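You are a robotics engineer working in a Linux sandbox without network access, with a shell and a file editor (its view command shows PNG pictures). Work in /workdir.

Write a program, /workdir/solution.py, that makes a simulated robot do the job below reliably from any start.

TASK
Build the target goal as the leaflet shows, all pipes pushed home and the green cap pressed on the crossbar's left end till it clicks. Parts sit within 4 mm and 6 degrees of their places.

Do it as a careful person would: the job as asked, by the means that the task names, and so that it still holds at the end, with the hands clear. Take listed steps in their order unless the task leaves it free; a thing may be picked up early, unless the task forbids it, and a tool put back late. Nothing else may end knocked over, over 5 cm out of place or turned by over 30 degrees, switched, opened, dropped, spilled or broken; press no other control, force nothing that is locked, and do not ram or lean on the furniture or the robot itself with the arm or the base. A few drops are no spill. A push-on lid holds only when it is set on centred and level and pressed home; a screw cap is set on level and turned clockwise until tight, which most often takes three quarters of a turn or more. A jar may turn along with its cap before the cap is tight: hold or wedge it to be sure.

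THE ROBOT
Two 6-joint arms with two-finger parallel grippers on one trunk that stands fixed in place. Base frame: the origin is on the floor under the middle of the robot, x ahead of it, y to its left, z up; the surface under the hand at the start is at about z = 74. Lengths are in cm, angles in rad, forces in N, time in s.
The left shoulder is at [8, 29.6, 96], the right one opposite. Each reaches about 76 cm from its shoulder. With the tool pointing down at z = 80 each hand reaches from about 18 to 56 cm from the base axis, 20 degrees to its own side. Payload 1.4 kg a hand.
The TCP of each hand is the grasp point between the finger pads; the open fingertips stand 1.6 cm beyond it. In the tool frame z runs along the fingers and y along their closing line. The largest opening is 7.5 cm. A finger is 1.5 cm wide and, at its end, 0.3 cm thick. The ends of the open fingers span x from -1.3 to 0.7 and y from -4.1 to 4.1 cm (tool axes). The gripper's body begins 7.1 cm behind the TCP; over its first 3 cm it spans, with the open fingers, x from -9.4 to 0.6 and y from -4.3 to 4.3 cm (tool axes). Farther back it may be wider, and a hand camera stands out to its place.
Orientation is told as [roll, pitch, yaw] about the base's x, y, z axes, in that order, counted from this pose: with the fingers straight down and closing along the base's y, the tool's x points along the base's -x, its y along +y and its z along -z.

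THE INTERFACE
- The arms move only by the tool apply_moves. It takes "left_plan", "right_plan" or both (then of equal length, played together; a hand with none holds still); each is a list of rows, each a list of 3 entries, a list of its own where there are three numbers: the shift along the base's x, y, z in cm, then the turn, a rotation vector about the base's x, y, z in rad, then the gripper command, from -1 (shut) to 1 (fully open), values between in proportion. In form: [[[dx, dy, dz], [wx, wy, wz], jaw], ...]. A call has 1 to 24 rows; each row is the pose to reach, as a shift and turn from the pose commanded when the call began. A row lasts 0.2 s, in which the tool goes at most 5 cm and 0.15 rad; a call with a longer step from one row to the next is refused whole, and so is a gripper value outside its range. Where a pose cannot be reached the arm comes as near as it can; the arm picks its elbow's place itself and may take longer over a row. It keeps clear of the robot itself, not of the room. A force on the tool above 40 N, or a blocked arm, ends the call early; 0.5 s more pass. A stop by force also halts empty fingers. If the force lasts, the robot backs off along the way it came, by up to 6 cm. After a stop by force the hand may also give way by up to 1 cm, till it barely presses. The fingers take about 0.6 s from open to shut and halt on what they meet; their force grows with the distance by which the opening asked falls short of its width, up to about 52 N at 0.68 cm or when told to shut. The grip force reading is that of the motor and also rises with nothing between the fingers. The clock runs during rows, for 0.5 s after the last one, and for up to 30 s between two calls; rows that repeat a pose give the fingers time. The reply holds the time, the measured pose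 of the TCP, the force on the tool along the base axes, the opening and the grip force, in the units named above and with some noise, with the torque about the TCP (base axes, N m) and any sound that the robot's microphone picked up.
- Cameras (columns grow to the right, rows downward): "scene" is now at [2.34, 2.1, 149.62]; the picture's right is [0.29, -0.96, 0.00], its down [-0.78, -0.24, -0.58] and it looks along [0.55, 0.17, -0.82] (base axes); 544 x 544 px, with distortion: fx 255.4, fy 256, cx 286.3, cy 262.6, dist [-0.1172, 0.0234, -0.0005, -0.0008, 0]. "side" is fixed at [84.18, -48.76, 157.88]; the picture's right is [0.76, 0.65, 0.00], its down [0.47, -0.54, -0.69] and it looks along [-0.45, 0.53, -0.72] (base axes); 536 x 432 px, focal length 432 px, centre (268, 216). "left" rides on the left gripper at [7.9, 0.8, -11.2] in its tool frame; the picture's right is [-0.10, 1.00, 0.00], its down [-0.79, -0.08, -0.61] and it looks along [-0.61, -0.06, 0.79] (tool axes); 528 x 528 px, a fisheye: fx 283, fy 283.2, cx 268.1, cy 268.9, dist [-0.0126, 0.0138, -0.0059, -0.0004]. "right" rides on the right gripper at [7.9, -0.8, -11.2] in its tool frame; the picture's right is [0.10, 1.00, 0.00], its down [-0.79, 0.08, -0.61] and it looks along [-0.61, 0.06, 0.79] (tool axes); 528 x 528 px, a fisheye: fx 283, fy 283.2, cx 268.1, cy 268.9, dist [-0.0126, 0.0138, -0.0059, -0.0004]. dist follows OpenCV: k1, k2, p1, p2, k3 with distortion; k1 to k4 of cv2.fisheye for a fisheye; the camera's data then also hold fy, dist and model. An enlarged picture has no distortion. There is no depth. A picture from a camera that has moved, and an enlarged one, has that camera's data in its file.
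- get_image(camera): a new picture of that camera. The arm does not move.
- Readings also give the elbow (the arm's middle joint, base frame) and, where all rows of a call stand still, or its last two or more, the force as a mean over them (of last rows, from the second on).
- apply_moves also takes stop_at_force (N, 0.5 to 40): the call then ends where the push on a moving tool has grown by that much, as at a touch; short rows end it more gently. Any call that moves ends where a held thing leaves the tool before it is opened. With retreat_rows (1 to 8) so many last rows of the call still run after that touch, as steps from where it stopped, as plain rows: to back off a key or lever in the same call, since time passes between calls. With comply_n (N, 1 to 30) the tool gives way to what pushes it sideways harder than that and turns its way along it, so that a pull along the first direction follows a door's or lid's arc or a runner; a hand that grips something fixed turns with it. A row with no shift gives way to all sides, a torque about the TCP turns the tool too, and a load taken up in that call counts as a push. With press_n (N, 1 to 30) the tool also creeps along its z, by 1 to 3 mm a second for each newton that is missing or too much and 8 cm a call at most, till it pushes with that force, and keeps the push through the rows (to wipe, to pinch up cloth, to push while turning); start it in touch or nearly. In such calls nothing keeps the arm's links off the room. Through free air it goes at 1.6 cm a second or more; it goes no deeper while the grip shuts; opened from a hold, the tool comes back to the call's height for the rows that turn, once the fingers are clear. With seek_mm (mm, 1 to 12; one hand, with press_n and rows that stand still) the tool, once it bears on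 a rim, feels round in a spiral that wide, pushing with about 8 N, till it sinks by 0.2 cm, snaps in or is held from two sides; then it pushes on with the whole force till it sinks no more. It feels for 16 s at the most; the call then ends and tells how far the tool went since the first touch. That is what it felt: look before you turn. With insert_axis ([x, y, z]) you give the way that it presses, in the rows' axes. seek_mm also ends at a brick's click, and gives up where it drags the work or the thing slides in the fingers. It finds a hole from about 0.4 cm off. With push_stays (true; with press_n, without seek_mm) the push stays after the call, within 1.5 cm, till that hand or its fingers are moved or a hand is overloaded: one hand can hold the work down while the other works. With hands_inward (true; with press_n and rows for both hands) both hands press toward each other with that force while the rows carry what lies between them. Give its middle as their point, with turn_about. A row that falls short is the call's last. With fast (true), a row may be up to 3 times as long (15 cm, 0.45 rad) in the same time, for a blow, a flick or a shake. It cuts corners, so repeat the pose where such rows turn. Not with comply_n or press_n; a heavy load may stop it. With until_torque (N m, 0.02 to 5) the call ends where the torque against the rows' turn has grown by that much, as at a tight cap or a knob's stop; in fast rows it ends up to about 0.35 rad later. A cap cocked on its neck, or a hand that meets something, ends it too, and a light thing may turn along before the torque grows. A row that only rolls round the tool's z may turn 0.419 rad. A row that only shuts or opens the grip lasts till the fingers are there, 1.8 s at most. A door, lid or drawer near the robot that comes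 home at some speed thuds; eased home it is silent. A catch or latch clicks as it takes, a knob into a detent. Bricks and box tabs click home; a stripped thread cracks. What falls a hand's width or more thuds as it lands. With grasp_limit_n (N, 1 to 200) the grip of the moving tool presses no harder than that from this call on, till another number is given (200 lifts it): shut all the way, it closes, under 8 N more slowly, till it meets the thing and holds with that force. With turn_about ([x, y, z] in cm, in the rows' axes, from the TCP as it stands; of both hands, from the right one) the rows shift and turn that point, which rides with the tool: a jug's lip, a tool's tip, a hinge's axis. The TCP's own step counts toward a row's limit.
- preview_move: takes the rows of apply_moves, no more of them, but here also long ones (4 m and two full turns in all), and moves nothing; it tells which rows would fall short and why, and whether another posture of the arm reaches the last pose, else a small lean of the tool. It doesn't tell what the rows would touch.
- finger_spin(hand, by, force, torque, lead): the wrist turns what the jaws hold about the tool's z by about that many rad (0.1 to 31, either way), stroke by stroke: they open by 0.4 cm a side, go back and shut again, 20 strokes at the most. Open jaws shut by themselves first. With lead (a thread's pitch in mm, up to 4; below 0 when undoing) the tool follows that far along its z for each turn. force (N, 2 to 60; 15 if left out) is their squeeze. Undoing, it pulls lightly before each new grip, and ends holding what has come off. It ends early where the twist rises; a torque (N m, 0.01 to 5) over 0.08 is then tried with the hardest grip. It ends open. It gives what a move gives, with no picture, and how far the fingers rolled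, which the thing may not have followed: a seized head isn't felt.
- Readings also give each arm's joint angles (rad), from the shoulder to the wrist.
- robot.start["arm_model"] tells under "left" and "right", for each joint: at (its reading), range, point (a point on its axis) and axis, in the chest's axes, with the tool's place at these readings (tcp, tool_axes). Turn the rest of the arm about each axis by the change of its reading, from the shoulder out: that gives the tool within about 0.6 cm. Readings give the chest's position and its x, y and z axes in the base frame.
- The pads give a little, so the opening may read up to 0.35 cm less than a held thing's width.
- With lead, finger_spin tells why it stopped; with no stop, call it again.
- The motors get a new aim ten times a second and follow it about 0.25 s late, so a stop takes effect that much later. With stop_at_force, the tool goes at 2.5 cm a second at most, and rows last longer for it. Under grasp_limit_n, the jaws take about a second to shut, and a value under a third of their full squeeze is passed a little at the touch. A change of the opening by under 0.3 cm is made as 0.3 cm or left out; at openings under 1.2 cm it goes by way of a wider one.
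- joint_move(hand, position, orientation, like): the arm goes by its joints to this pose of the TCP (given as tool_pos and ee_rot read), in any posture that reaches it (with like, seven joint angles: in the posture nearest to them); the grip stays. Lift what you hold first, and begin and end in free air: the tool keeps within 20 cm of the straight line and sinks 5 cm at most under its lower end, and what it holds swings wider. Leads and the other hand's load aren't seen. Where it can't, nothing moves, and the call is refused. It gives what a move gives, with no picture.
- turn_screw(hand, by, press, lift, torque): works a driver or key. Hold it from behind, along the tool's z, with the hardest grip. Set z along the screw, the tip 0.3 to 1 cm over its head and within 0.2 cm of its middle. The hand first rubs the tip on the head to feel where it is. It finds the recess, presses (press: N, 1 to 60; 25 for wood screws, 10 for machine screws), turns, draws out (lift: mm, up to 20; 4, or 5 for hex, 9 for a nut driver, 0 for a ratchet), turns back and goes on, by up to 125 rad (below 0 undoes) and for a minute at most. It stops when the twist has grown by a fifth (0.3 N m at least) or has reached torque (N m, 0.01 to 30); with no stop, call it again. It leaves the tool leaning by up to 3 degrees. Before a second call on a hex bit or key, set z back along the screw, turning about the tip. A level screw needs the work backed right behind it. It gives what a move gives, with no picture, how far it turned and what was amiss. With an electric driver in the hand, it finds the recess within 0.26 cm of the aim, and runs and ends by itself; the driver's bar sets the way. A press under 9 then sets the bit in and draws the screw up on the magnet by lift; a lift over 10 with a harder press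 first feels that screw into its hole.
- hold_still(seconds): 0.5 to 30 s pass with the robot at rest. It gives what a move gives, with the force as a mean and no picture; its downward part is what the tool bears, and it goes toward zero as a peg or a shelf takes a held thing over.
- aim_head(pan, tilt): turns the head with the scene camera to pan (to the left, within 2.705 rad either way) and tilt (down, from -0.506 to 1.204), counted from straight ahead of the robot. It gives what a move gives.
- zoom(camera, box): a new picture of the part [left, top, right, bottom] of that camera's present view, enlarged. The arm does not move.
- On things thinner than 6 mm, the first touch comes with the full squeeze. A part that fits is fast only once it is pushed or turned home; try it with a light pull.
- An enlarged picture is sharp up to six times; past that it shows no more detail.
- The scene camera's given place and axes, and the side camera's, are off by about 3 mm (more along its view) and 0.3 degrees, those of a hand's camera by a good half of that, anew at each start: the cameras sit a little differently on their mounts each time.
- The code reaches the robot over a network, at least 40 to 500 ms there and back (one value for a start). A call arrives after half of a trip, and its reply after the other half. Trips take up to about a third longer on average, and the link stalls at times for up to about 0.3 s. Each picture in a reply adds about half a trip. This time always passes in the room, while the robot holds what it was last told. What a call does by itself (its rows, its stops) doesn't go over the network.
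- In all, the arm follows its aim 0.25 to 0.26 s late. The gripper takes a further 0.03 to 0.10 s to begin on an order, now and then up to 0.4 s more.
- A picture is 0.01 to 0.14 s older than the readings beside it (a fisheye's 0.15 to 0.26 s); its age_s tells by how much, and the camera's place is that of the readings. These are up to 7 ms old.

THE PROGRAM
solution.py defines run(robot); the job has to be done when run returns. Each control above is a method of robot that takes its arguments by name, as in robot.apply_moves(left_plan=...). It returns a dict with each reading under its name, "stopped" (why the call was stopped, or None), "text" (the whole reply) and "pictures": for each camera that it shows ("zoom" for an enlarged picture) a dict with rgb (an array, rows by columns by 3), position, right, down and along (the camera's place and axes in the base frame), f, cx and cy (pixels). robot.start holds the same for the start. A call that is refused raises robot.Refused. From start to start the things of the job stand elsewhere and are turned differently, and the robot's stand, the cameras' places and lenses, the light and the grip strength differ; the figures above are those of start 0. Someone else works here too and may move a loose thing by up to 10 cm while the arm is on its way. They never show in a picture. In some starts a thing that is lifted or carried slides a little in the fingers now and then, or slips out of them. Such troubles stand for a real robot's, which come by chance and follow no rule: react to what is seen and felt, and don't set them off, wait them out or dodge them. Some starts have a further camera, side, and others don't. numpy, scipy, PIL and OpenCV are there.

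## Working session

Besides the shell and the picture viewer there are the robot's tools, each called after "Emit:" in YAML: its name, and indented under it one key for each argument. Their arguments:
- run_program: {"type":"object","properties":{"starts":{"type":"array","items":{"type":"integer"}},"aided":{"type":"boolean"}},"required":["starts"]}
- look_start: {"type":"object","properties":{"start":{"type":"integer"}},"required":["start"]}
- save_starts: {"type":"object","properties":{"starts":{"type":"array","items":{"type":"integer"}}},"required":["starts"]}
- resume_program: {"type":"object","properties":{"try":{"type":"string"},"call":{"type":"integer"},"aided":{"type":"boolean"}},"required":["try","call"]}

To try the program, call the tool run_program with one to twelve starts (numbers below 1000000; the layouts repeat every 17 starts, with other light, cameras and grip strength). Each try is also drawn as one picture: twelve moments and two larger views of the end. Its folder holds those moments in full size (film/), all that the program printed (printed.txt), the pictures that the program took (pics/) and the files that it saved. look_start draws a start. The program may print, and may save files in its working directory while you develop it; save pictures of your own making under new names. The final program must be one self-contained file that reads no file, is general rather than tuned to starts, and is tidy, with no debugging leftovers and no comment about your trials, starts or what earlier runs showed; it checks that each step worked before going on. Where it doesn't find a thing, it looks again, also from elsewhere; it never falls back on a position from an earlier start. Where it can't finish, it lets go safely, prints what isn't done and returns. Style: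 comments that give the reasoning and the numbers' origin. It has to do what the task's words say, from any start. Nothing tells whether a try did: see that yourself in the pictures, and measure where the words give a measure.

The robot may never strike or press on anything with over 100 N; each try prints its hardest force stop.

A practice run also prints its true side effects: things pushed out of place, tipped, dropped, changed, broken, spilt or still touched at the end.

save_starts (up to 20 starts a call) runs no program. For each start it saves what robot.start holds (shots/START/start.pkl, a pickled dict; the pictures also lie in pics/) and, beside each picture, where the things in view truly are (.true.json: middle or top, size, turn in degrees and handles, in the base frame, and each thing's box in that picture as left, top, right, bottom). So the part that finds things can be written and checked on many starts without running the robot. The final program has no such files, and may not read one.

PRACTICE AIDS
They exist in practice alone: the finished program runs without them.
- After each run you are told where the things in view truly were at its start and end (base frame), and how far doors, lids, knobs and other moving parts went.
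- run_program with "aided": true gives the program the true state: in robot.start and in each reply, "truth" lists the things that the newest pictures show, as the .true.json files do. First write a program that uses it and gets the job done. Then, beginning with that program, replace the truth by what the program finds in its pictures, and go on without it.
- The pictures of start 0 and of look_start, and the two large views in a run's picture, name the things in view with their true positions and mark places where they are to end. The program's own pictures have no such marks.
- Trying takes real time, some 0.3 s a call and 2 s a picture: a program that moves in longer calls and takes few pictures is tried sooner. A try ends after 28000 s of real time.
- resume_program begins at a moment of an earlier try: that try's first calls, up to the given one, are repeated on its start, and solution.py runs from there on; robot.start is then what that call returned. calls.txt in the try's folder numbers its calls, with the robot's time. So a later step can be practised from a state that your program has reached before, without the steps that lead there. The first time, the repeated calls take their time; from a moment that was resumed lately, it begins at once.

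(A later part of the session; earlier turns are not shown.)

```bash
cd /workdir && ls && wc -l src/*.py && cat src/10_geometry.py src/20_parts.py
```

```text
build.sh
dev.py
devtail.py
dimfit.py
ed.py
exp
mont.py
pics
plot.py
runs
shots
solution.py
src
start0
tmp
  223 src/10_geometry.py
  173 src/20_parts.py
  130 src/30_belief.py
  321 src/40_vision.py
   84 src/45_kinematics.py
  191 src/50_arm.py
   87 src/60_room.py
  275 src/70_plan.py
  150 src/80_job.py
 1634 total
import functools
import itertools
from collections import namedtuple

import cv2
import numpy as np
from scipy.sparse.csgraph import dijkstra
from scipy.spatial import ConvexHull
from scipy.spatial.transform import Rotation

# ======================================================================================
# Geometry. Lengths are in cm, angles in rad, poses are 4 x 4 matrices.
# ======================================================================================

X, Y, Z = np.eye(3)
DEG = np.pi / 180
norm, inv = np.linalg.norm, np.linalg.inv


def unit(v):
    return v / (norm(v, axis=-1, keepdims=True) + 1e-12)


def skew(v):
    return np.array([[0, -v[2], v[1]], [v[2], 0, -v[0]], [-v[1], v[0], 0.0]])


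def rot(v):
    return cv2.Rodrigues(np.array(v, float))[0]


def rotvec(R):
    v = np.array([R[2, 1] - R[1, 2], R[0, 2] - R[2, 0], R[1, 0] - R[0, 1]]) / 2
    sin, cos = np.sqrt(v @ v), (R[0, 0] + R[1, 1] + R[2, 2] - 1) / 2
    if cos < -0.99:
        return Rotation.from_matrix(R).as_rotvec()
    return v if sin < 1e-9 else v * np.arctan2(sin, cos) / sin


def spin(axis, angle):
    """Rotation matrices about one axis for an array of angles."""
    K, angle = skew(axis), np.asarray(angle)[..., None, None]
    return np.eye(3) + np.sin(angle) * K + (1 - np.cos(angle)) * (K @ K)


def pose(p=(0, 0, 0), R=np.eye(3)):
    T = np.zeros(np.broadcast_shapes(np.shape(p)[:-1], R.shape[:-2]) + (4, 4))
    T[..., :3, :3], T[..., :3, 3], T[..., 3, 3] = R, p, 1
    return T


def shift(v):
    return pose(v)


def turn(v, about=(0, 0, 0)):
    R = rot(v)
    return pose(about - R @ about, R)


def apply(T, points):
    """Points carried by a pose, or by each of an array of poses."""
    if T.ndim == 2:
        return np.asarray(points) @ T[:3, :3].T + T[:3, 3]
    return points @ np.swapaxes(T[..., :3, :3], -1, -2) + T[..., None, :3, 3]


def adjoint(T):
    """Carries a small motion (shift, turn) from the axes of T to those of its parent."""
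    A = np.zeros((6, 6))
    A[:3, :3] = A[3:, 3:] = T[:3, :3]
    A[:3, 3:] = skew(T[:3, 3]) @ T[:3, :3]
    return A


def swing(a, b):
    """The rotation vector of the shortest turn from direction a to direction b."""
    axis = np.cross(a, b)
    return unit(axis) * np.arctan2(norm(axis), np.dot(a, b))


def between(A, B, share):
    """The pose that lies a share of the straight way from A to B."""
    R = rot(share * rotvec(B[:3, :3] @ A[:3, :3].T)) @ A[:3, :3]
    return pose(A[:3, 3] + share * (B[:3, 3] - A[:3, 3]), R)


def gap(A, B):
    """Distance and angle between two poses."""
    return norm(A[:3, 3] - B[:3, 3]), norm(rotvec(A[:3, :3] @ B[:3, :3].T))


def heading(v):
    return np.arctan2(v[1], v[0])


def spread(length, step, least=2):
    """Evenly spaced shares of a length, about a step apart, that leave out both ends."""
    n = max(least, int(length / step))
    return (np.arange(n)[:, None] + 0.5) / n


class Tube:
    """A round rod or pipe from a to b. `ends` tells which of its rims show as edges."""

    def __init__(self, a, b, radius, colour=None, bore=0.0, ends=(True, True)):
        self.a, self.b = np.array(a, float), np.array(b, float)
        self.radius, self.bore, self.colour, self.ends = radius, bore, colour, ends
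        self.length = norm(self.b - self.a)
        self.axis = (self.b - self.a) / self.length
        self.centre, self.reach = (self.a + self.b) / 2, np.hypot(self.length / 2, radius)

    def _spokes(self, radius, step, least):
        u = unit(np.cross(self.axis, X if abs(self.axis[0]) < 0.7 else Y))
        angle = 2 * np.pi * spread(2 * np.pi * radius, step, least)
        return np.cos(angle) * u + np.sin(angle) * np.cross(self.axis, u)

    def edges(self, eye, step):
        """Yields points, tangents, outward directions and whether each is on the outline."""
        side = eye - self.a - (eye - self.a) @ self.axis * self.axis
        if norm(side) > self.radius * 1.05:
            cos = self.radius / norm(side)
            across = np.cross(self.axis, unit(side)) * np.sqrt(1 - cos ** 2)
            line = self.a + spread(self.length, step) * (self.b - self.a)
            for out in (unit(side) * cos + across, unit(side) * cos - across):
                yield line + out * self.radius, self.axis, out, True
        for shown, centre, face in zip(self.ends, (self.a, self.b), (-self.axis, self.axis)):
            if not shown:
                continue
            out = self._spokes(self.radius, step, 12)
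            rim, tangent = centre + out * self.radius, np.cross(self.axis, out)
            facing = (eye - centre) @ face > 0
            outline = (np.sum((eye - rim) * out, axis=1) > 0) != facing
            seen = outline | facing
            yield rim[seen], tangent[seen], out[seen] + face, outline[seen]
            if self.bore and facing:
                yield centre + out * self.bore, tangent, -out, False

    def hides(self, points, eye, grow):
        """Which points it hides from the eye when it is `grow` bigger all round."""
        start, ray = points - self.a, eye - points
        s, r = start @ self.axis, ray @ self.axis + 1e-9
        t0, t1 = (-grow - s) / r, (self.length + grow - s) / r
        start, ray = start - s[:, None] * self.axis, ray - r[:, None] * self.axis
        rr = np.sum(ray * ray, axis=1) + 1e-9
        nearest = -np.sum(start * ray, axis=1) / rr
        miss = np.sum(start * start, axis=1) - nearest ** 2 * rr
        half = np.sqrt(np.maximum((self.radius + grow) ** 2 - miss, 0) / rr)
        first = np.maximum(np.maximum(np.minimum(t0, t1), nearest - half), 0)
        last = np.minimum(np.minimum(np.maximum(t0, t1), nearest + half), 1)
        hidden = first < last
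        if self.bore > max(grow, 0):
            half = np.sqrt(np.maximum((self.bore - grow) ** 2 - miss, 0) / rr)
            hidden &= (first < nearest - half) | (last > nearest + half)
        return hidden

    def distance(self, points):
        """Signed distance from its outer surface."""
        along = (points - self.centre) @ self.axis
        radial = norm(points - self.centre - along[:, None] * self.axis, axis=1) - self.radius
        axial = np.abs(along) - self.length / 2
        return (np.hypot(np.maximum(radial, 0), np.maximum(axial, 0))
                + np.minimum(np.maximum(radial, axial), 0))

    def surface(self, step):
        line = np.linspace(self.a, self.b, int(self.length / step) + 2)
        rings = line[:, None] + self.radius * self._spokes(self.radius, step, 6)
        return np.vstack([rings.reshape(-1, 3), self.a, self.b])


class Hull:
    """A convex solid with the given corners."""

    def __init__(self, corners, colour=None):
        self.corners, self.colour = np.array(corners, float), colour
        hull = ConvexHull(self.corners)
        planes = np.unique(hull.equations.round(6), axis=0)
        self.normals, self.offsets = planes[:, :3], planes[:, 3]
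        self.creases = []
        for i, neighbours in enumerate(hull.neighbors):
            for j in neighbours:
                m, n = hull.equations[i, :3], hull.equations[j, :3]
                if i < j and m @ n < 0.999:
                    a, b = self.corners[np.intersect1d(hull.simplices[i], hull.simplices[j])]
                    self.creases.append((a, b, m, n))
        self.triangles = self.corners[hull.simplices]
        self.centre = self.corners.mean(axis=0)
        self.reach = norm(self.corners - self.centre, axis=1).max()

    def edges(self, eye, step):
        for a, b, m, n in self.creases:
            facing = (eye - a) @ m > 0, (eye - a) @ n > 0
            if any(facing):
                yield a + spread(norm(b - a), step) * (b - a), unit(b - a), m + n, not all(facing)

    def hides(self, points, eye, grow):
        height = points @ self.normals.T + self.offsets - grow
        rate = (eye - points) @ self.normals.T + 1e-9
        t = -height / rate
        return (np.maximum(np.where(rate < 0, t, 0).max(axis=1), 0)
                < np.minimum(np.where(rate > 0, t, 1).min(axis=1), 1))

    def distance(self, points):
        return (points @ self.normals.T + self.offsets).max(axis=1)

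    def surface(self, step):
        lines = [a + spread(norm(b - a), step, 0) * (b - a) for a, b, _, _ in self.creases]
        return np.vstack([self.corners, self.triangles.mean(axis=1)] + lines)


def box(xs, ys, zs, colour=None):
    return Hull(list(itertools.product(xs, ys, zs)), colour)


def skin_of(solids, step):
    return np.vstack([solid.surface(step) for solid in solids])


def distance_to(solids, points):
    flat = points.reshape(-1, 3)
    return np.min([solid.distance(flat) for solid in solids], axis=0).reshape(points.shape[:-1])


# ======================================================================================
# The kit. Sizes are measured from enlarged pictures. Each part has its origin in the
# middle of its underside as it is fitted, with z up, y to the left and x to the back.
# ======================================================================================

TABLE = 74.0                 # height of the table top, from the robot's description
TRAY = 74.6                  # floor of the two trays
CRADLE = 76.83               # axis of a pipe on its cradles
PIPE, PIPE_BORE = 1.065, 0.78         # radii of half-inch pipe
FITTING, FITTING_BORE = 1.415, 1.18   # radii of sockets, caps and the tees' stems
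HALF_WIDTH, HALF_DEPTH = 12.5, 6.0    # from the frame's middle to its four sockets
SOCKET_TOP, SOCKET_FLOOR = 5.86, 2.87
PLATE = 0.35                 # top of the frame's green plate
SLOT_X, SLOT_PITCH, SLOT_TOP = -0.5, 6.8, 2.15
SHORT, LONG = 12.97, 16.97   # lengths of the pipes
BAR_SHAFT, BAR = 31.3, 33.25  # the crossbar up to its collar, and with it
CAP_HEIGHT, CAP_DEPTH = 2.0, 1.8
NET_HEIGHT, PAD_HEIGHT = 8.0, 10.97
TEE_AXIS, TEE_HALF, TEE_DEPTH = 3.88, 2.19, 2.4
DISC = 2.6                   # radius of a target
TARGET_HEIGHT = {"yellow": 7.6, "blue": 11.6, "orange": 7.6}   # leaflet, left to right


def frame_shape():
    w, d, h, stub = HALF_WIDTH, HALF_DEPTH, FITTING, 3.4
    solids = [box((-7.2, d), (-w, w), (0, PLATE), "green"),
              Tube((d, stub - w, h), (d, w - stub, h), PIPE, "white", ends=(False, False))]
    for side in (1, -1):
        y = side * w
        solids += [Tube((stub - d, y, h), (d - stub, y, h), PIPE, "white", ends=(False, False)),
                   Tube((d, y, h), (d, y - side * stub, h), FITTING, "white", ends=(False, True))]
        for x in (d, -d):
            end = x - np.sign(x) * stub
            solids += [Tube((x, y, 0), (x, y, SOCKET_TOP), FITTING, "white", FITTING_BORE),
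                       Tube((x, y, 0.1), (x, y, SOCKET_FLOOR), FITTING - 0.1),
                       Tube((x, y, h), (end, y, h), FITTING, "white", ends=(False, True))]
    for y in (SLOT_PITCH, 0, -SLOT_PITCH):
        for dx, dy in ((0.83, 1.13), (0.44, 0.74)):      # the block, and the slot in it
            solids.append(box((SLOT_X - dx, SLOT_X + dx), (y - dy, y + dy), (PLATE, SLOT_TOP), "black"))
    return solids


def pipe_shape(length):
    return [Tube((0, 0, 0), (0, 0, length), PIPE, "white", PIPE_BORE)]


def bar_shape():
    """The crossbar runs along its z from the free end to the collar."""
    return [Tube((0, 0, 0), (0, 0, BAR_SHAFT), PIPE, "white", PIPE_BORE, (True, False)),
            Tube((0, 0, BAR_SHAFT), (0, 0, BAR), FITTING, "white")]


def cap_shape(colour):
    """The low dome on top has no edge of its own, so the model ends at the shoulder."""
    return [Tube((0, 0, 0), (0, 0, CAP_HEIGHT), FITTING, colour)]


def pad_shape():
    return [Tube((0, 0, 0), (0, 0, PAD_HEIGHT), 1.99, "red", 1.33)]


def tee_shape():
    return [Tube((0, 0, 0), (0, 0, TEE_AXIS - 1.1), FITTING, "white", FITTING_BORE, (True, False)),
            Tube((0, -TEE_HALF, TEE_AXIS), (0, TEE_HALF, TEE_AXIS), 1.47, "white", 1.28)]


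def net_shape():
    rail = (1.42 - HALF_WIDTH, HALF_WIDTH - 1.42)
    sleeves = [Tube((0, y, 0), (0, y, NET_HEIGHT), 1.46, "black", 1.29) for y in (HALF_WIDTH, -HALF_WIDTH)]
    rails = [box((-0.25, 0.25), rail, zs, "black") for zs in ((0, 0.8), (NET_HEIGHT - 0.8, NET_HEIGHT))]
    return sleeves + rails + [box((-0.05, 0.05), rail, (0.8, NET_HEIGHT - 0.8))]


def target_shape(colour):
    middle = TARGET_HEIGHT[colour] - DISC
    return [Tube((-0.4, 0, middle), (0.4, 0, middle), DISC, colour),
            box((-0.4, 0.4), (-0.7, 0.7), (0, middle - DISC + 0.12), colour)]


def leaflet_shape():
    """An A3 sheet that leans back by 30 degrees."""
    sheet = box((0, 0.2), (-21, 21), (0, 29.7)).corners
    return [Hull(apply(turn(Y * 30 * DEG), sheet), "white")]


def palm_shape(lens):
    """The gripper without fingers, in its tool frame: slide, motor, plug, stalk and camera."""
    back = apply(lens, -2.3 * Z)
    return [box((-9.4, 0.6), (-4.3, 4.3), (-9.3, -7.1)), Tube((-4.4, 0, -9.3), (-4.4, 0, -19.5), 3.0),
            box((-9.4, -7), (-1.5, 1.5), (-12.5, -9.3)),
            Tube((-1.4, 0, -12.5), back, 0.7), Tube(apply(lens, -0.4 * Z), back, 1.45)]


@functools.lru_cache
def fingers_shape(opening):
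    outline = [(0.6, 0, 1.5), (0.6, 0.3, 1.5), (-0.4, 0, 1.6), (-0.4, 0.3, 1.6),
               (-1.5, 0, -7.1), (0.4, 2.6, -6.1), (0.4, 2.6, -7.1),
               (-7.4, 0, -6.1), (-7.4, 0, -7.1), (-8.4, 2.6, -6.1), (-8.4, 2.6, -7.1)]
    return [Hull([(x, side * (opening / 2 + y), z) for x, y, z in outline]) for side in (1, -1)]


# The tool's pose in a part's frame, the part's width there, and how little it is liked.
Grasp = namedtuple("Grasp", "tool width cost")
# What like parts share: their solids, the turns that leave them looking the same, their
# grasps, the ways that they can rest (first as they are laid out) and the squeeze in N.
Kind = namedtuple("Kind", "solids twins grasps rests squeeze")

UPRIGHT, LYING, SIDEWAYS, UPSIDE_DOWN = (turn(v * np.pi) for v in (0 * Z, Y / 2, X / 2, Y))
ROUND = pose(R=spin(Z, np.arange(0, 360, 15) * DEG))
TWO_WAYS = ROUND[::12]


def grasps(width, heights, pitches, yaws=(0,), bite=0.0, cost=0.0):
    """Grasps on a part's z axis, which passes `bite` beyond the TCP."""
    return [Grasp(pose(Z * height, tool_axes(yaw * DEG, pitch * DEG)) @ shift((0.2, 0, -bite)),
                  width, cost + (pitch / 120) ** 2)
            for height, pitch, yaw in itertools.product(heights, pitches, yaws)]


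def either_end(length):
    return np.concatenate([ROUND, ROUND @ turn(Y * np.pi, Z * length / 2)])


def pipe_kind(length):
    heights = np.linspace(length / 2, length - 1.7, 3)
    return Kind(pipe_shape(length), either_end(length),
                grasps(2 * PIPE, heights, range(-90, 91, 15)), [LYING, UPRIGHT], 200)


def cap_kind(colour):
    held = grasps(2 * FITTING, [1.25], range(-60, 61, 15), bite=0.75)
    from_below = grasps(2 * FITTING, [1.0], range(90, 271, 30), bite=0.9, cost=1)
    return Kind(cap_shape(colour), ROUND, held + from_below, [UPRIGHT, LYING, UPSIDE_DOWN], 200)


def target_kind(colour):
    middle = TARGET_HEIGHT[colour] - DISC
    by_rim = grasps(2 * DISC, [middle], range(-15, 61, 15))
    by_faces = grasps(0.8, [middle + 1], range(-75, 76, 25), cost=0.2)
    from_flat = grasps(2 * DISC, [middle], (-90, -60, 75, 90, 120), bite=1.3, cost=1)
    return Kind(target_shape(colour), TWO_WAYS, by_rim + by_faces + from_flat, [UPRIGHT, LYING], 200)


def tee_kind():
    by_ends = grasps(2 * TEE_HALF, [TEE_AXIS], range(-90, 121, 15), bite=-0.1)
    across = grasps(2.94, [TEE_AXIS], range(-90, 91, 15), [90])
    by_stem = grasps(2 * FITTING, [1.3], (60, 90, 120, 150), range(0, 180, 30), bite=0.8, cost=1)
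    return Kind(tee_shape(), TWO_WAYS, by_ends + across + by_stem, [UPRIGHT, LYING, SIDEWAYS], 200)


def net_kind():
    on_sleeve = grasps(2.92, (4.0, 6.0), range(15, 91, 15), range(30, 151, 15), bite=0.3)
    held = [g._replace(tool=shift(-HALF_WIDTH * Y) @ g.tool) for g in on_sleeve]
    return Kind(net_shape(), TWO_WAYS, held, [UPRIGHT, LYING], 200)


def kit():
    """The names and kinds of all things, the big and plain ones first."""
    bar = Kind(bar_shape(), ROUND,
               grasps(2 * FITTING, [BAR - 1.0], range(-90, 91, 15), bite=0.5)
               + grasps(2 * PIPE, (17, 20, 23), (-120, -105, -90, -60, -45, 45, 60, 75, 90, 105, 120)),
               [LYING], 200)
    pad = Kind(pad_shape(), either_end(PAD_HEIGHT),
               grasps(3.98, (5.5, 7.5, 9.5), range(-90, 91, 15)), [UPRIGHT, LYING], 15)
    return [("frame", Kind(frame_shape(), ROUND[:1], [], [UPRIGHT], 0)),
            ("leaflet", Kind(leaflet_shape(), ROUND[:1], [], [UPRIGHT], 0)),
            ("net", net_kind()), ("crossbar", bar),
            *[(colour + " target", target_kind(colour)) for colour in TARGET_HEIGHT],
            *[("pad", pad)] * 2, *[("long pipe", pipe_kind(LONG))] * 2,
            *[("short pipe", pipe_kind(SHORT))] * 2, *[("tee", tee_kind())] * 2,
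            ("green cap", cap_kind("green")), *[("black cap", cap_kind("black"))] * 2]
```

```bash
cd /workdir && cat src/30_belief.py src/40_vision.py
```

```text
# ======================================================================================
# What is known about the room: one Kalman filter over the poses of the parts, the hands
# and the cameras. Keeping them together matters, since the offset between a held part
# and its seat is known far better than where either of them is.
# ======================================================================================


def sigmas(shift_by, turn_by):
    return np.r_[np.broadcast_to(shift_by, 3), np.broadcast_to(turn_by, 3)]


class Belief:
    def __init__(self):
        self.P = np.zeros((0, 0))
        self.unknowns = []

    def add(self, unknown, sigma):
        n = len(self.P)
        self.P = np.pad(self.P, (0, len(sigma)))
        self.P[n:, n:] = np.diag(np.square(sigma))
        self.unknowns.append(unknown)
        return slice(n, len(self.P))

    def save(self):
        return self.P.copy(), [u.value.copy() for u in self.unknowns]

    def restore(self, saved, step=None):
        """Goes back to a saved state, moved by `step` if one is given."""
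        self.P = saved[0].copy()
        for unknown, value in zip(self.unknowns, saved[1]):
            unknown.value = value.copy() if step is None else unknown.moved(value, step[unknown.slot])

    def observe(self, H, miss, sigma):
        """Takes in that H times the unknowns should change by `miss`, give or take `sigma`."""
        gain = self.P @ H.T @ inv(H @ self.P @ H.T + np.diag(np.square(sigma)))
        self.restore(self.save(), gain @ miss)
        shrink = gain @ H @ self.P
        self.P -= (shrink + shrink.T) / 2


class Node:
    """An uncertain pose (`value`) relative to a parent, or to the base if it has none."""

    def __init__(self, belief, value, sigma, parent=None):
        self.belief, self.value, self.parent = belief, value, parent
        self.slot = belief.add(self, sigma)

    @staticmethod
    def moved(value, step):
        return value @ pose(step[:3], rot(step[3:]))

    @property
    def pose(self):
        return self.value if self.parent is None else self.parent.pose @ self.value

    def motion(self):
        """How it moves, in base axes, with each of the filter's unknowns."""
        G = np.zeros((6, len(self.belief.P))) if self.parent is None else self.parent.motion()
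        G[:, self.slot] += adjoint(self.pose)
        return G

    def loosen(self, shift_by, turn_by, frame=None):
        """Admits that it may have moved, along and about the axes of `frame`."""
        A = np.eye(6) if frame is None else adjoint(inv(self.pose) @ frame)
        self.belief.P[self.slot, self.slot] += A @ np.diag(sigmas(shift_by, turn_by) ** 2) @ A.T

    def fade(self, keep, sigma):
        """Lets an offset decay toward nought, with `sigma` as its lasting scatter."""
        P = self.belief.P
        self.value = between(np.eye(4), self.value, keep)
        P[self.slot] *= keep
        P[:, self.slot] *= keep
        P[self.slot, self.slot] += np.diag(sigma ** 2) * (1 - keep ** 2)

    def place(self, value, parent=None):
        """Forgets all about it and sets it anew."""
        self.value, self.parent = value, parent
        self.belief.P[self.slot] = 0
        self.belief.P[:, self.slot] = 0

    def attach(self, parent):
        """From now on it rides with another parent; it stays where it is."""
        T, G, P = self.pose, self.motion(), self.belief.P
        if parent is not None:
            G -= parent.motion()
        F = adjoint(inv(T)) @ G
        self.parent, self.value = parent, T if parent is None else inv(parent.pose) @ T
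        rows = F @ P
        P[self.slot], P[:, self.slot] = rows, rows.T
        P[self.slot, self.slot] = rows @ F.T

    def doubt(self, frame, other=None):
        """Standard deviations of its pose against another node, in the axes of `frame`."""
        G = adjoint(inv(frame)) @ (self.motion() - (0 if other is None else other.motion()))
        return np.sqrt(np.maximum(np.diag(G @ self.belief.P @ G.T), 0))


class Part(Node):
    def __init__(self, belief, name, kind):
        super().__init__(belief, np.eye(4), np.zeros(6))
        self.name, self.kind, self.solids = name, kind, kind.solids
        self.colour = kind.solids[0].colour
        self.round = len(kind.twins) > 2
        self.skin = skin_of(kind.solids, 1.5)
        self.middle = (self.skin.min(axis=0) + self.skin.max(axis=0)) / 2
        self.reach = norm(self.skin - self.middle, axis=1).max()
        self.known = False      # its place is known
        self.fitted = False     # it is part of the goal
        self.holder = None      # the arm that carries it

    @property
    def centre(self):
        return apply(self.pose, self.middle)

    def relabel(self, twin):
        """Counts its pose from another of the turns that look the same."""
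        A, P = adjoint(inv(twin)), self.belief.P
        self.value = self.value @ twin
        P[self.slot] = A @ P[self.slot]
        P[:, self.slot] = P[:, self.slot] @ A.T

    def pin(self, points, other, direction, values, sigma):
        """Takes in where some of its points lie along a direction of another node or the base."""
        frame = np.eye(4) if other is None else other.pose
        points = apply(inv(frame) @ self.pose, points)
        G = adjoint(inv(frame)) @ (self.motion() - (0 if other is None else other.motion()))
        H = np.c_[direction + 0 * points, np.cross(points, direction)] @ G
        self.belief.observe(H, values - points @ direction, np.full(len(points), sigma))


# ======================================================================================
# Pictures, and fitting the parts' edges to them.
# ======================================================================================

# Hue (middle and half width, degrees) and least saturation of the kit's colours.
HUES = {"red": (0, 13, 0.5), "orange": (20, 10, 0.66), "yellow": (49, 10, 0.68),
        "green": (138, 38, 0.25), "blue": (222, 25, 0.42)}
BINS = 8                     # edge directions told apart in the coarse search


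def ramp(value, low, high):
    return np.clip((value - low) / (high - low), 0, 1)


def sample(image, uv):
    """Bilinear values of an image at a 2-d array of places."""
    return cv2.remap(image, uv.astype(np.float32), None, cv2.INTER_LINEAR,
                     borderMode=cv2.BORDER_REPLICATE)


def camera_pose(picture):
    axes = np.array([picture["right"], picture["down"], picture["along"]]).T
    return pose(picture["position"], Rotation.from_matrix(axes).as_matrix())


class Lens:
    """The projection of one picture."""

    def __init__(self, picture):
        self.f = np.array([picture["f"], picture.get("fy") or picture["f"]])
        self.c = np.array([picture["cx"], picture["cy"]]) - 0.5   # to pixel indices
        self.dist, self.fisheye = picture.get("dist"), picture.get("model") == "fisheye"
        self.size = np.array(picture["rgb"].shape[1::-1])

    def project(self, points):
        """Pixels of points given in the camera's axes; far outside for those behind it."""
        xy, z = points[..., :2], points[..., 2:]
        if self.fisheye:
            r = norm(xy, axis=-1, keepdims=True) + 1e-9
            angle = np.arctan2(r, z)
            bent = angle * np.polyval([*self.dist[::-1], 1], np.minimum(angle, 1.4) ** 2)
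            return xy / r * bent * self.f + self.c
        xy = np.where(z > 0.1, xy / np.maximum(z, 0.1), 50.0)
        if self.dist is not None:
            k1, k2, p1, p2, k3 = self.dist
            x, y = xy[..., :1], xy[..., 1:]
            rr = np.minimum(x * x + y * y, 3.0)
            xy = (xy * (1 + rr * (k1 + rr * (k2 + rr * k3)) + 2 * (p1 * y + p2 * x))
                  + rr * np.array([p2, p1]))
        return xy * self.f + self.c

    def shows(self, uv, margin=3):
        inside = np.all((uv > margin) & (uv < self.size - 1 - margin), axis=-1)
        if self.fisheye:     # the lens leaves the picture's corners black
            inside &= norm(uv - self.c, axis=-1) < 0.56 * self.size[0] - margin
        return inside


class View(Lens):
    """A picture, the node of the camera that took it, and maps of its edges and colours."""

    def __init__(self, picture, camera, balance=(1, 1, 1)):
        super().__init__(picture)
        self.camera = camera
        self.rgb = np.asarray(picture["rgb"], np.float32) * np.float32(balance)
        self.smooth = cv2.GaussianBlur(self.rgb, (0, 0), 0.9)
        self.gx = cv2.Scharr(self.smooth, cv2.CV_32F, 1, 0, scale=1 / 32)
        self.gy = cv2.Scharr(self.smooth, cv2.CV_32F, 0, 1, scale=1 / 32)
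        # Most of a picture is plain, so a low quantile of the slope measures the grain.
        self.grain = max(0.25, float(np.quantile(np.hypot(self.gx, self.gy)[::3, ::3], 0.35)))
        self._colours, self._distances = {}, None

    def pixels(self, points):
        return self.project(apply(inv(self.camera.pose), points))

    def colour(self, name):
        """How well each pixel suits a colour of the kit, from 0 to 1."""
        if name not in self._colours:
            hue, sat, val = cv2.split(cv2.cvtColor(self.smooth / 255, cv2.COLOR_RGB2HSV))
            if name == "white":
                like = ramp(-sat, -0.36, -0.22) * ramp(val, 0.22, 0.42)
            elif name == "black":
                like = ramp(-val, -0.46, -0.32) * ramp(-sat * val, -0.19, -0.11)
            else:
                middle, width, least = HUES[name]
                off = np.abs((hue - middle + 180) % 360 - 180)
                like = (ramp(-off, -width - 3, -width + 2) * ramp(sat, least - 0.08, least + 0.04)
                        * ramp(sat * val, 0.04, 0.1))
            self._colours[name] = like.astype(np.float32)
        return self._colours[name]

    def distances(self):
        """For each edge direction, the distance of each pixel from such an edge."""
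        if self._distances is None:
            strongest = np.argmax(self.gx ** 2 + self.gy ** 2, axis=2)[..., None]
            gx, gy = (np.take_along_axis(g, strongest, 2)[..., 0] for g in (self.gx, self.gy))
            low = 1.2 + 1.5 * self.grain
            edge = cv2.Canny(np.int16(gx * 50), np.int16(gy * 50), low * 50, low * 100, L2gradient=True) > 0
            angle = np.arctan2(gy, gx) * BINS / np.pi
            self._distances = np.array([
                cv2.distanceTransform(
                    np.uint8(~(edge & (np.abs((angle - k + BINS / 2) % BINS - BINS / 2) < 1))),
                    cv2.DIST_L2, 3) for k in range(BINS)])
        return self._distances


def hidden(points, eye, blockers):
    """Which points are hidden by any of the blockers, each (pose, solids, growth)."""
    result = np.zeros(len(points), bool)
    rays = unit(points - eye)
    for T, solids, grow in blockers:
        back = inv(T)
        local, local_eye, local_rays = apply(back, points), apply(back, eye), rays @ T[:3, :3]
        for solid in solids:
            to = solid.centre - local_eye
            near = (to @ to - (local_rays @ to) ** 2 < (solid.reach + abs(grow) * 2) ** 2) & ~result
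            if near.any():
                result[near] = solid.hides(local[near], local_eye, grow)
    return result


class Edges:
    """Points along the edges of a part that a view should show, some pixels apart."""

    def __init__(self, view, part, blockers=(), T=None, spacing=5.0):
        T = part.pose if T is None else T
        eye = view.camera.pose[:3, 3]
        local_eye = apply(inv(T), eye)
        self.view, self.part = view, part
        columns = [[], [], [], [], []]
        for solid in part.solids:
            if solid.colour:
                step = spacing * max(norm(solid.centre - local_eye) - solid.reach / 2, 5) / view.f[0]
                for points, tangent, out, outline in solid.edges(local_eye, step):
                    n = len(points)
                    values = (points, np.broadcast_to(tangent, (n, 3)), np.broadcast_to(out, (n, 3)),
                              np.broadcast_to(outline, n), np.full(n, solid.colour))
                    for column, value in zip(columns, values):
                        column.append(value)
        columns = [np.concatenate(column) for column in columns]
        points = apply(T, columns[0])
        keep = view.shows(view.pixels(points))
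        keep[keep] = ~hidden(points[keep], eye, [(T, part.solids, -0.02), *blockers])
        self.points, self.tangents, self.outward, self.outline, self.colours = (c[keep] for c in columns)
        self.project(T)

    def __len__(self):
        return len(self.points)

    def project(self, T):
        """Sets the points' pixels, normals, and pixel motion per motion of the part."""
        to_camera = inv(self.view.camera.pose) @ T
        points = apply(to_camera, self.points)
        self.uv = self.view.project(points)
        slope = np.stack([self.view.project(points + 1e-3 * axis) - self.uv
                          for axis in to_camera[:3, :3].T], axis=2) * 1e3
        along = unit(np.einsum("nij,nj->ni", slope, self.tangents))
        normal = along[:, ::-1] * [1, -1]
        outward = np.einsum("nij,nj,ni->n", slope, self.outward, normal)
        self.normal = normal * np.where(outward < 0, -1, 1)[:, None]
        self.flow = np.concatenate([slope, np.cross(self.points[:, None], slope)], axis=2)

    def motion(self):
        """How the part moves against the camera, in its own axes, with each unknown."""
        return adjoint(inv(self.part.pose)) @ (self.part.motion() - self.view.camera.motion())

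    def colour_at(self, depth):
        """How well the picture suits the part's colour that many pixels inside each edge."""
        like = np.zeros(len(self))
        for name in set(self.colours):
            pick = self.colours == name
            like[pick] = sample(self.view.colour(name), (self.uv - depth * self.normal)[None, pick])[0]
        return like

    def match(self, reach):
        """Offset along its normal of each point's likeliest edge, and a weight from 0 to 1."""
        view, rows = self.view, np.arange(len(self))
        offsets = np.arange(-np.ceil(reach) - 1, np.ceil(reach) + 2)
        tangent = self.normal[:, ::-1] * [1, -1]
        line = self.uv[:, None] + offsets[None, :, None] * self.normal[:, None]
        gx, gy = (sum(sample(g, line + k * tangent[:, None]) for k in (-1.2, 0, 1.2)) / 3
                  for g in (view.gx, view.gy))
        nx, ny = self.normal[:, 0, None, None], self.normal[:, 1, None, None]
        rise = gx * nx + gy * ny
        across, along = norm(rise, axis=2), norm(gx * ny - gy * nx, axis=2)
        before, here, after = across[:, :-2], across[:, 1:-1], across[:, 2:]
        floor = 0.6 + 2.0 * view.grain
        good = (here >= before) & (here > after) & (here > floor) & (along[:, 1:-1] < 0.45 * here)
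        # A black part's outline can only get lighter outward.
        good &= ~((self.outline & (self.colours == "black"))[:, None] & (rise[:, 1:-1].sum(axis=2) < -12))
        strength = good * here / (here + 3 * floor)
        best = np.argmax(strength * np.sqrt(here) * np.exp(-(offsets[1:-1] / reach) ** 2), axis=1)
        a, b, c = before[rows, best], here[rows, best], after[rows, best]
        peak = np.clip((a - c) / np.minimum(2 * (a - 2 * b + c), -1e-6), -0.5, 0.5)
        return offsets[1:-1][best] + peak, strength[rows, best]

    def misfit(self, uv, reach, pick=slice(None)):
        """Mean cost of the picked points for each row of trial pixels: 0 if edges and colours suit."""
        view, normal = self.view, self.normal[pick]
        width, height = view.size

        def index(places):
            places = np.clip(places + 0.5, 0, [width - 1, height - 1]).astype(np.int32)
            return places[..., 1] * width + places[..., 0]

        bins = np.round(np.arctan2(normal[:, 1], normal[:, 0]) * BINS / np.pi).astype(np.int32) % BINS
        cost = np.minimum(view.distances().ravel()[index(uv) + bins * width * height] / reach, 1)
        for name in set(self.colours[pick]):
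            rim = (self.colours[pick] == name) & self.outline[pick]
            like = view.colour(name).ravel()
            cost[:, rim] += 0.6 * (1 - like[index(uv[:, rim] - 3 * normal[rim])])
            if name != "white":
                cost[:, rim] += 0.3 * like[index(uv[:, rim] + 3 * normal[rim])]
        return cost.mean(axis=1)


def coarse_step(belief, edge_sets, rng):
    """Searches the poses that the belief allows for the one whose edges suit the picture
    best, by narrowing a cloud of random trials, and returns the step to it."""
    total = sum(len(e) for e in edge_sets)
    picks = [rng.permutation(len(e))[:max(8, 200 * len(e) // total)] for e in edge_sets]
    flow = np.concatenate([(e.flow[k] @ e.motion()).reshape(-1, len(belief.P))
                           for e, k in zip(edge_sets, picks)])
    variance, axes = np.linalg.eigh(belief.P)
    root = axes * np.sqrt(np.maximum(variance, 0))
    variance, axes = np.linalg.eigh((flow @ root).T @ (flow @ root) / (len(flow) / 2))
    sway = np.sqrt(variance[variance > 1.0])         # pixels per standard deviation
    if len(sway) == 0 or sway.max() < 2:
        return np.zeros(len(belief.P))
    basis = root @ axes[:, variance > 1.0]
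    moves = np.float32(flow @ basis)
    reach = np.clip(sway.max() / 3, 3, 14)
    trials = rng.normal(size=(int(np.clip(200 * sway.max(), 600, 5000)), len(sway))) * 1.4
    trials[0] = 0
    while True:
        shifts = (np.float32(trials) @ moves.T).reshape(len(trials), -1, 2)
        cost, first = 0.004 * np.sum(trials ** 2, axis=1), 0
        for e, k in zip(edge_sets, picks):
            uv = np.float32(e.uv[k]) + shifts[:, first:first + len(k)]
            cost += e.misfit(uv, reach, k) * len(k) / shifts.shape[1]
            first += len(k)
        best = trials[np.argsort(cost)[:30]]
        if reach < 2.2:
            return basis @ best[0]
        reach *= 0.75
        scatter = rng.normal(size=(600, len(sway))) * np.minimum(0.6 * reach / sway, 0.7)
        trials = np.vstack([best, np.repeat(best, 20, axis=0) + scatter])


def refine(belief, edge_sets, prior, step, reaches):
    """Iterated Kalman update from the edges found near the predicted ones."""
    P = prior[0]
    for reach in reaches:
        belief.restore(prior, step)
        blocks = []
        for e in edge_sets:
            e.project(e.part.pose)
            offset, weight = e.match(reach)
            # Blur and glare make a part look evenly fatter or thinner: a seventh unknown.
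            J = np.c_[np.einsum("nij,ni->nj", e.flow, e.normal), e.outline]
            blocks.append((J, offset, weight, e.motion()))
        G = np.vstack([block[3] for block in blocks])
        GP = G @ P
        S, start = GP @ G.T, G @ step
        change = np.zeros((len(blocks), 7))
        for width in (2 * reach, reach, max(0.6 * reach, 1.5)):
            info, pull, fat = np.zeros_like(S), np.zeros(len(S)), []
            for i, ((J, offset, weight, _), e) in enumerate(zip(blocks, edge_sets)):
                k = slice(6 * i, 6 * i + 6)
                w = weight * np.maximum(1 - ((offset - J @ change[i]) / width) ** 2, 0) ** 2
                H, g = J.T @ (J * w[:, None]), J.T @ (w * offset)
                H[6, 6] += 1 / 0.4 ** 2
                fat.append((g[6] / H[6, 6], H[6, :6] / H[6, 6]))
                H, g = H[:6, :6] - np.outer(H[:6, 6], fat[-1][1]), g[:6] - H[:6, 6] * fat[-1][0]
                # However many points fit, the model is good to 0.1 mm and 0.1 degree only.
                A = adjoint(shift(e.points.mean(axis=0)))
                damp = inv(np.eye(6) + H @ A @ np.diag(sigmas(0.01, 0.1 * DEG) ** 2) @ A.T)
                info[k, k], pull[k] = damp @ H, damp @ (g + H @ start[k])
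            gain = inv(np.eye(len(S)) + info @ S)
            change[:, :6] = (S @ gain @ pull - start).reshape(-1, 6)
            change[:, 6] = [a - b @ c[:6] for (a, b), c in zip(fat, change)]
        step = GP.T @ gain @ pull
    belief.restore(prior, step)
    shrink = GP.T @ gain @ info @ GP
    belief.P = P - (shrink + shrink.T) / 2
    return step


def agreement(edges):
    """The share of a part's edge points that lie on an edge of the right colour."""
    edges.project(edges.part.pose)
    offset, weight = edges.match(2.5)
    coloured = np.maximum(edges.colour_at(2.0), edges.colour_at(4.0)) > 0.3
    near = np.abs(offset) < 1.2 + edges.view.f[0] / 1500
    counts = np.where(edges.outline, 1.0, 0.4)       # creases are often too faint to see
    return float(np.average((weight > 0) & near & (coloured | ~edges.outline), weights=counts))


def fit(belief, view, parts, blockers, rng, least=0.42):
    """Updates the belief from the edges of these parts in a view, leaving out those that fit
    badly. Returns for each part in sight the share of its edge points that fit."""
    def trace():
        around = blockers()
        sets = [Edges(view, part, [b[1:] for b in around if b[0] is not part]) for part in parts]
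        return [e for e in sets if len(e) >= 10]

    prior, shares = belief.save(), {}
    while sets := trace():
        step = coarse_step(belief, sets, rng)
        for reaches in ((5, 3.5), (2.5, 2)):
            belief.restore(prior, step)
            sets = trace() or sets
            step = refine(belief, sets, prior, step, reaches)
        shares.update({e.part: agreement(e) for e in sets})
        parts = [e.part for e in sets if shares[e.part] >= least]
        if len(parts) == len(sets):
            break
        belief.restore(prior)
    return shares
```

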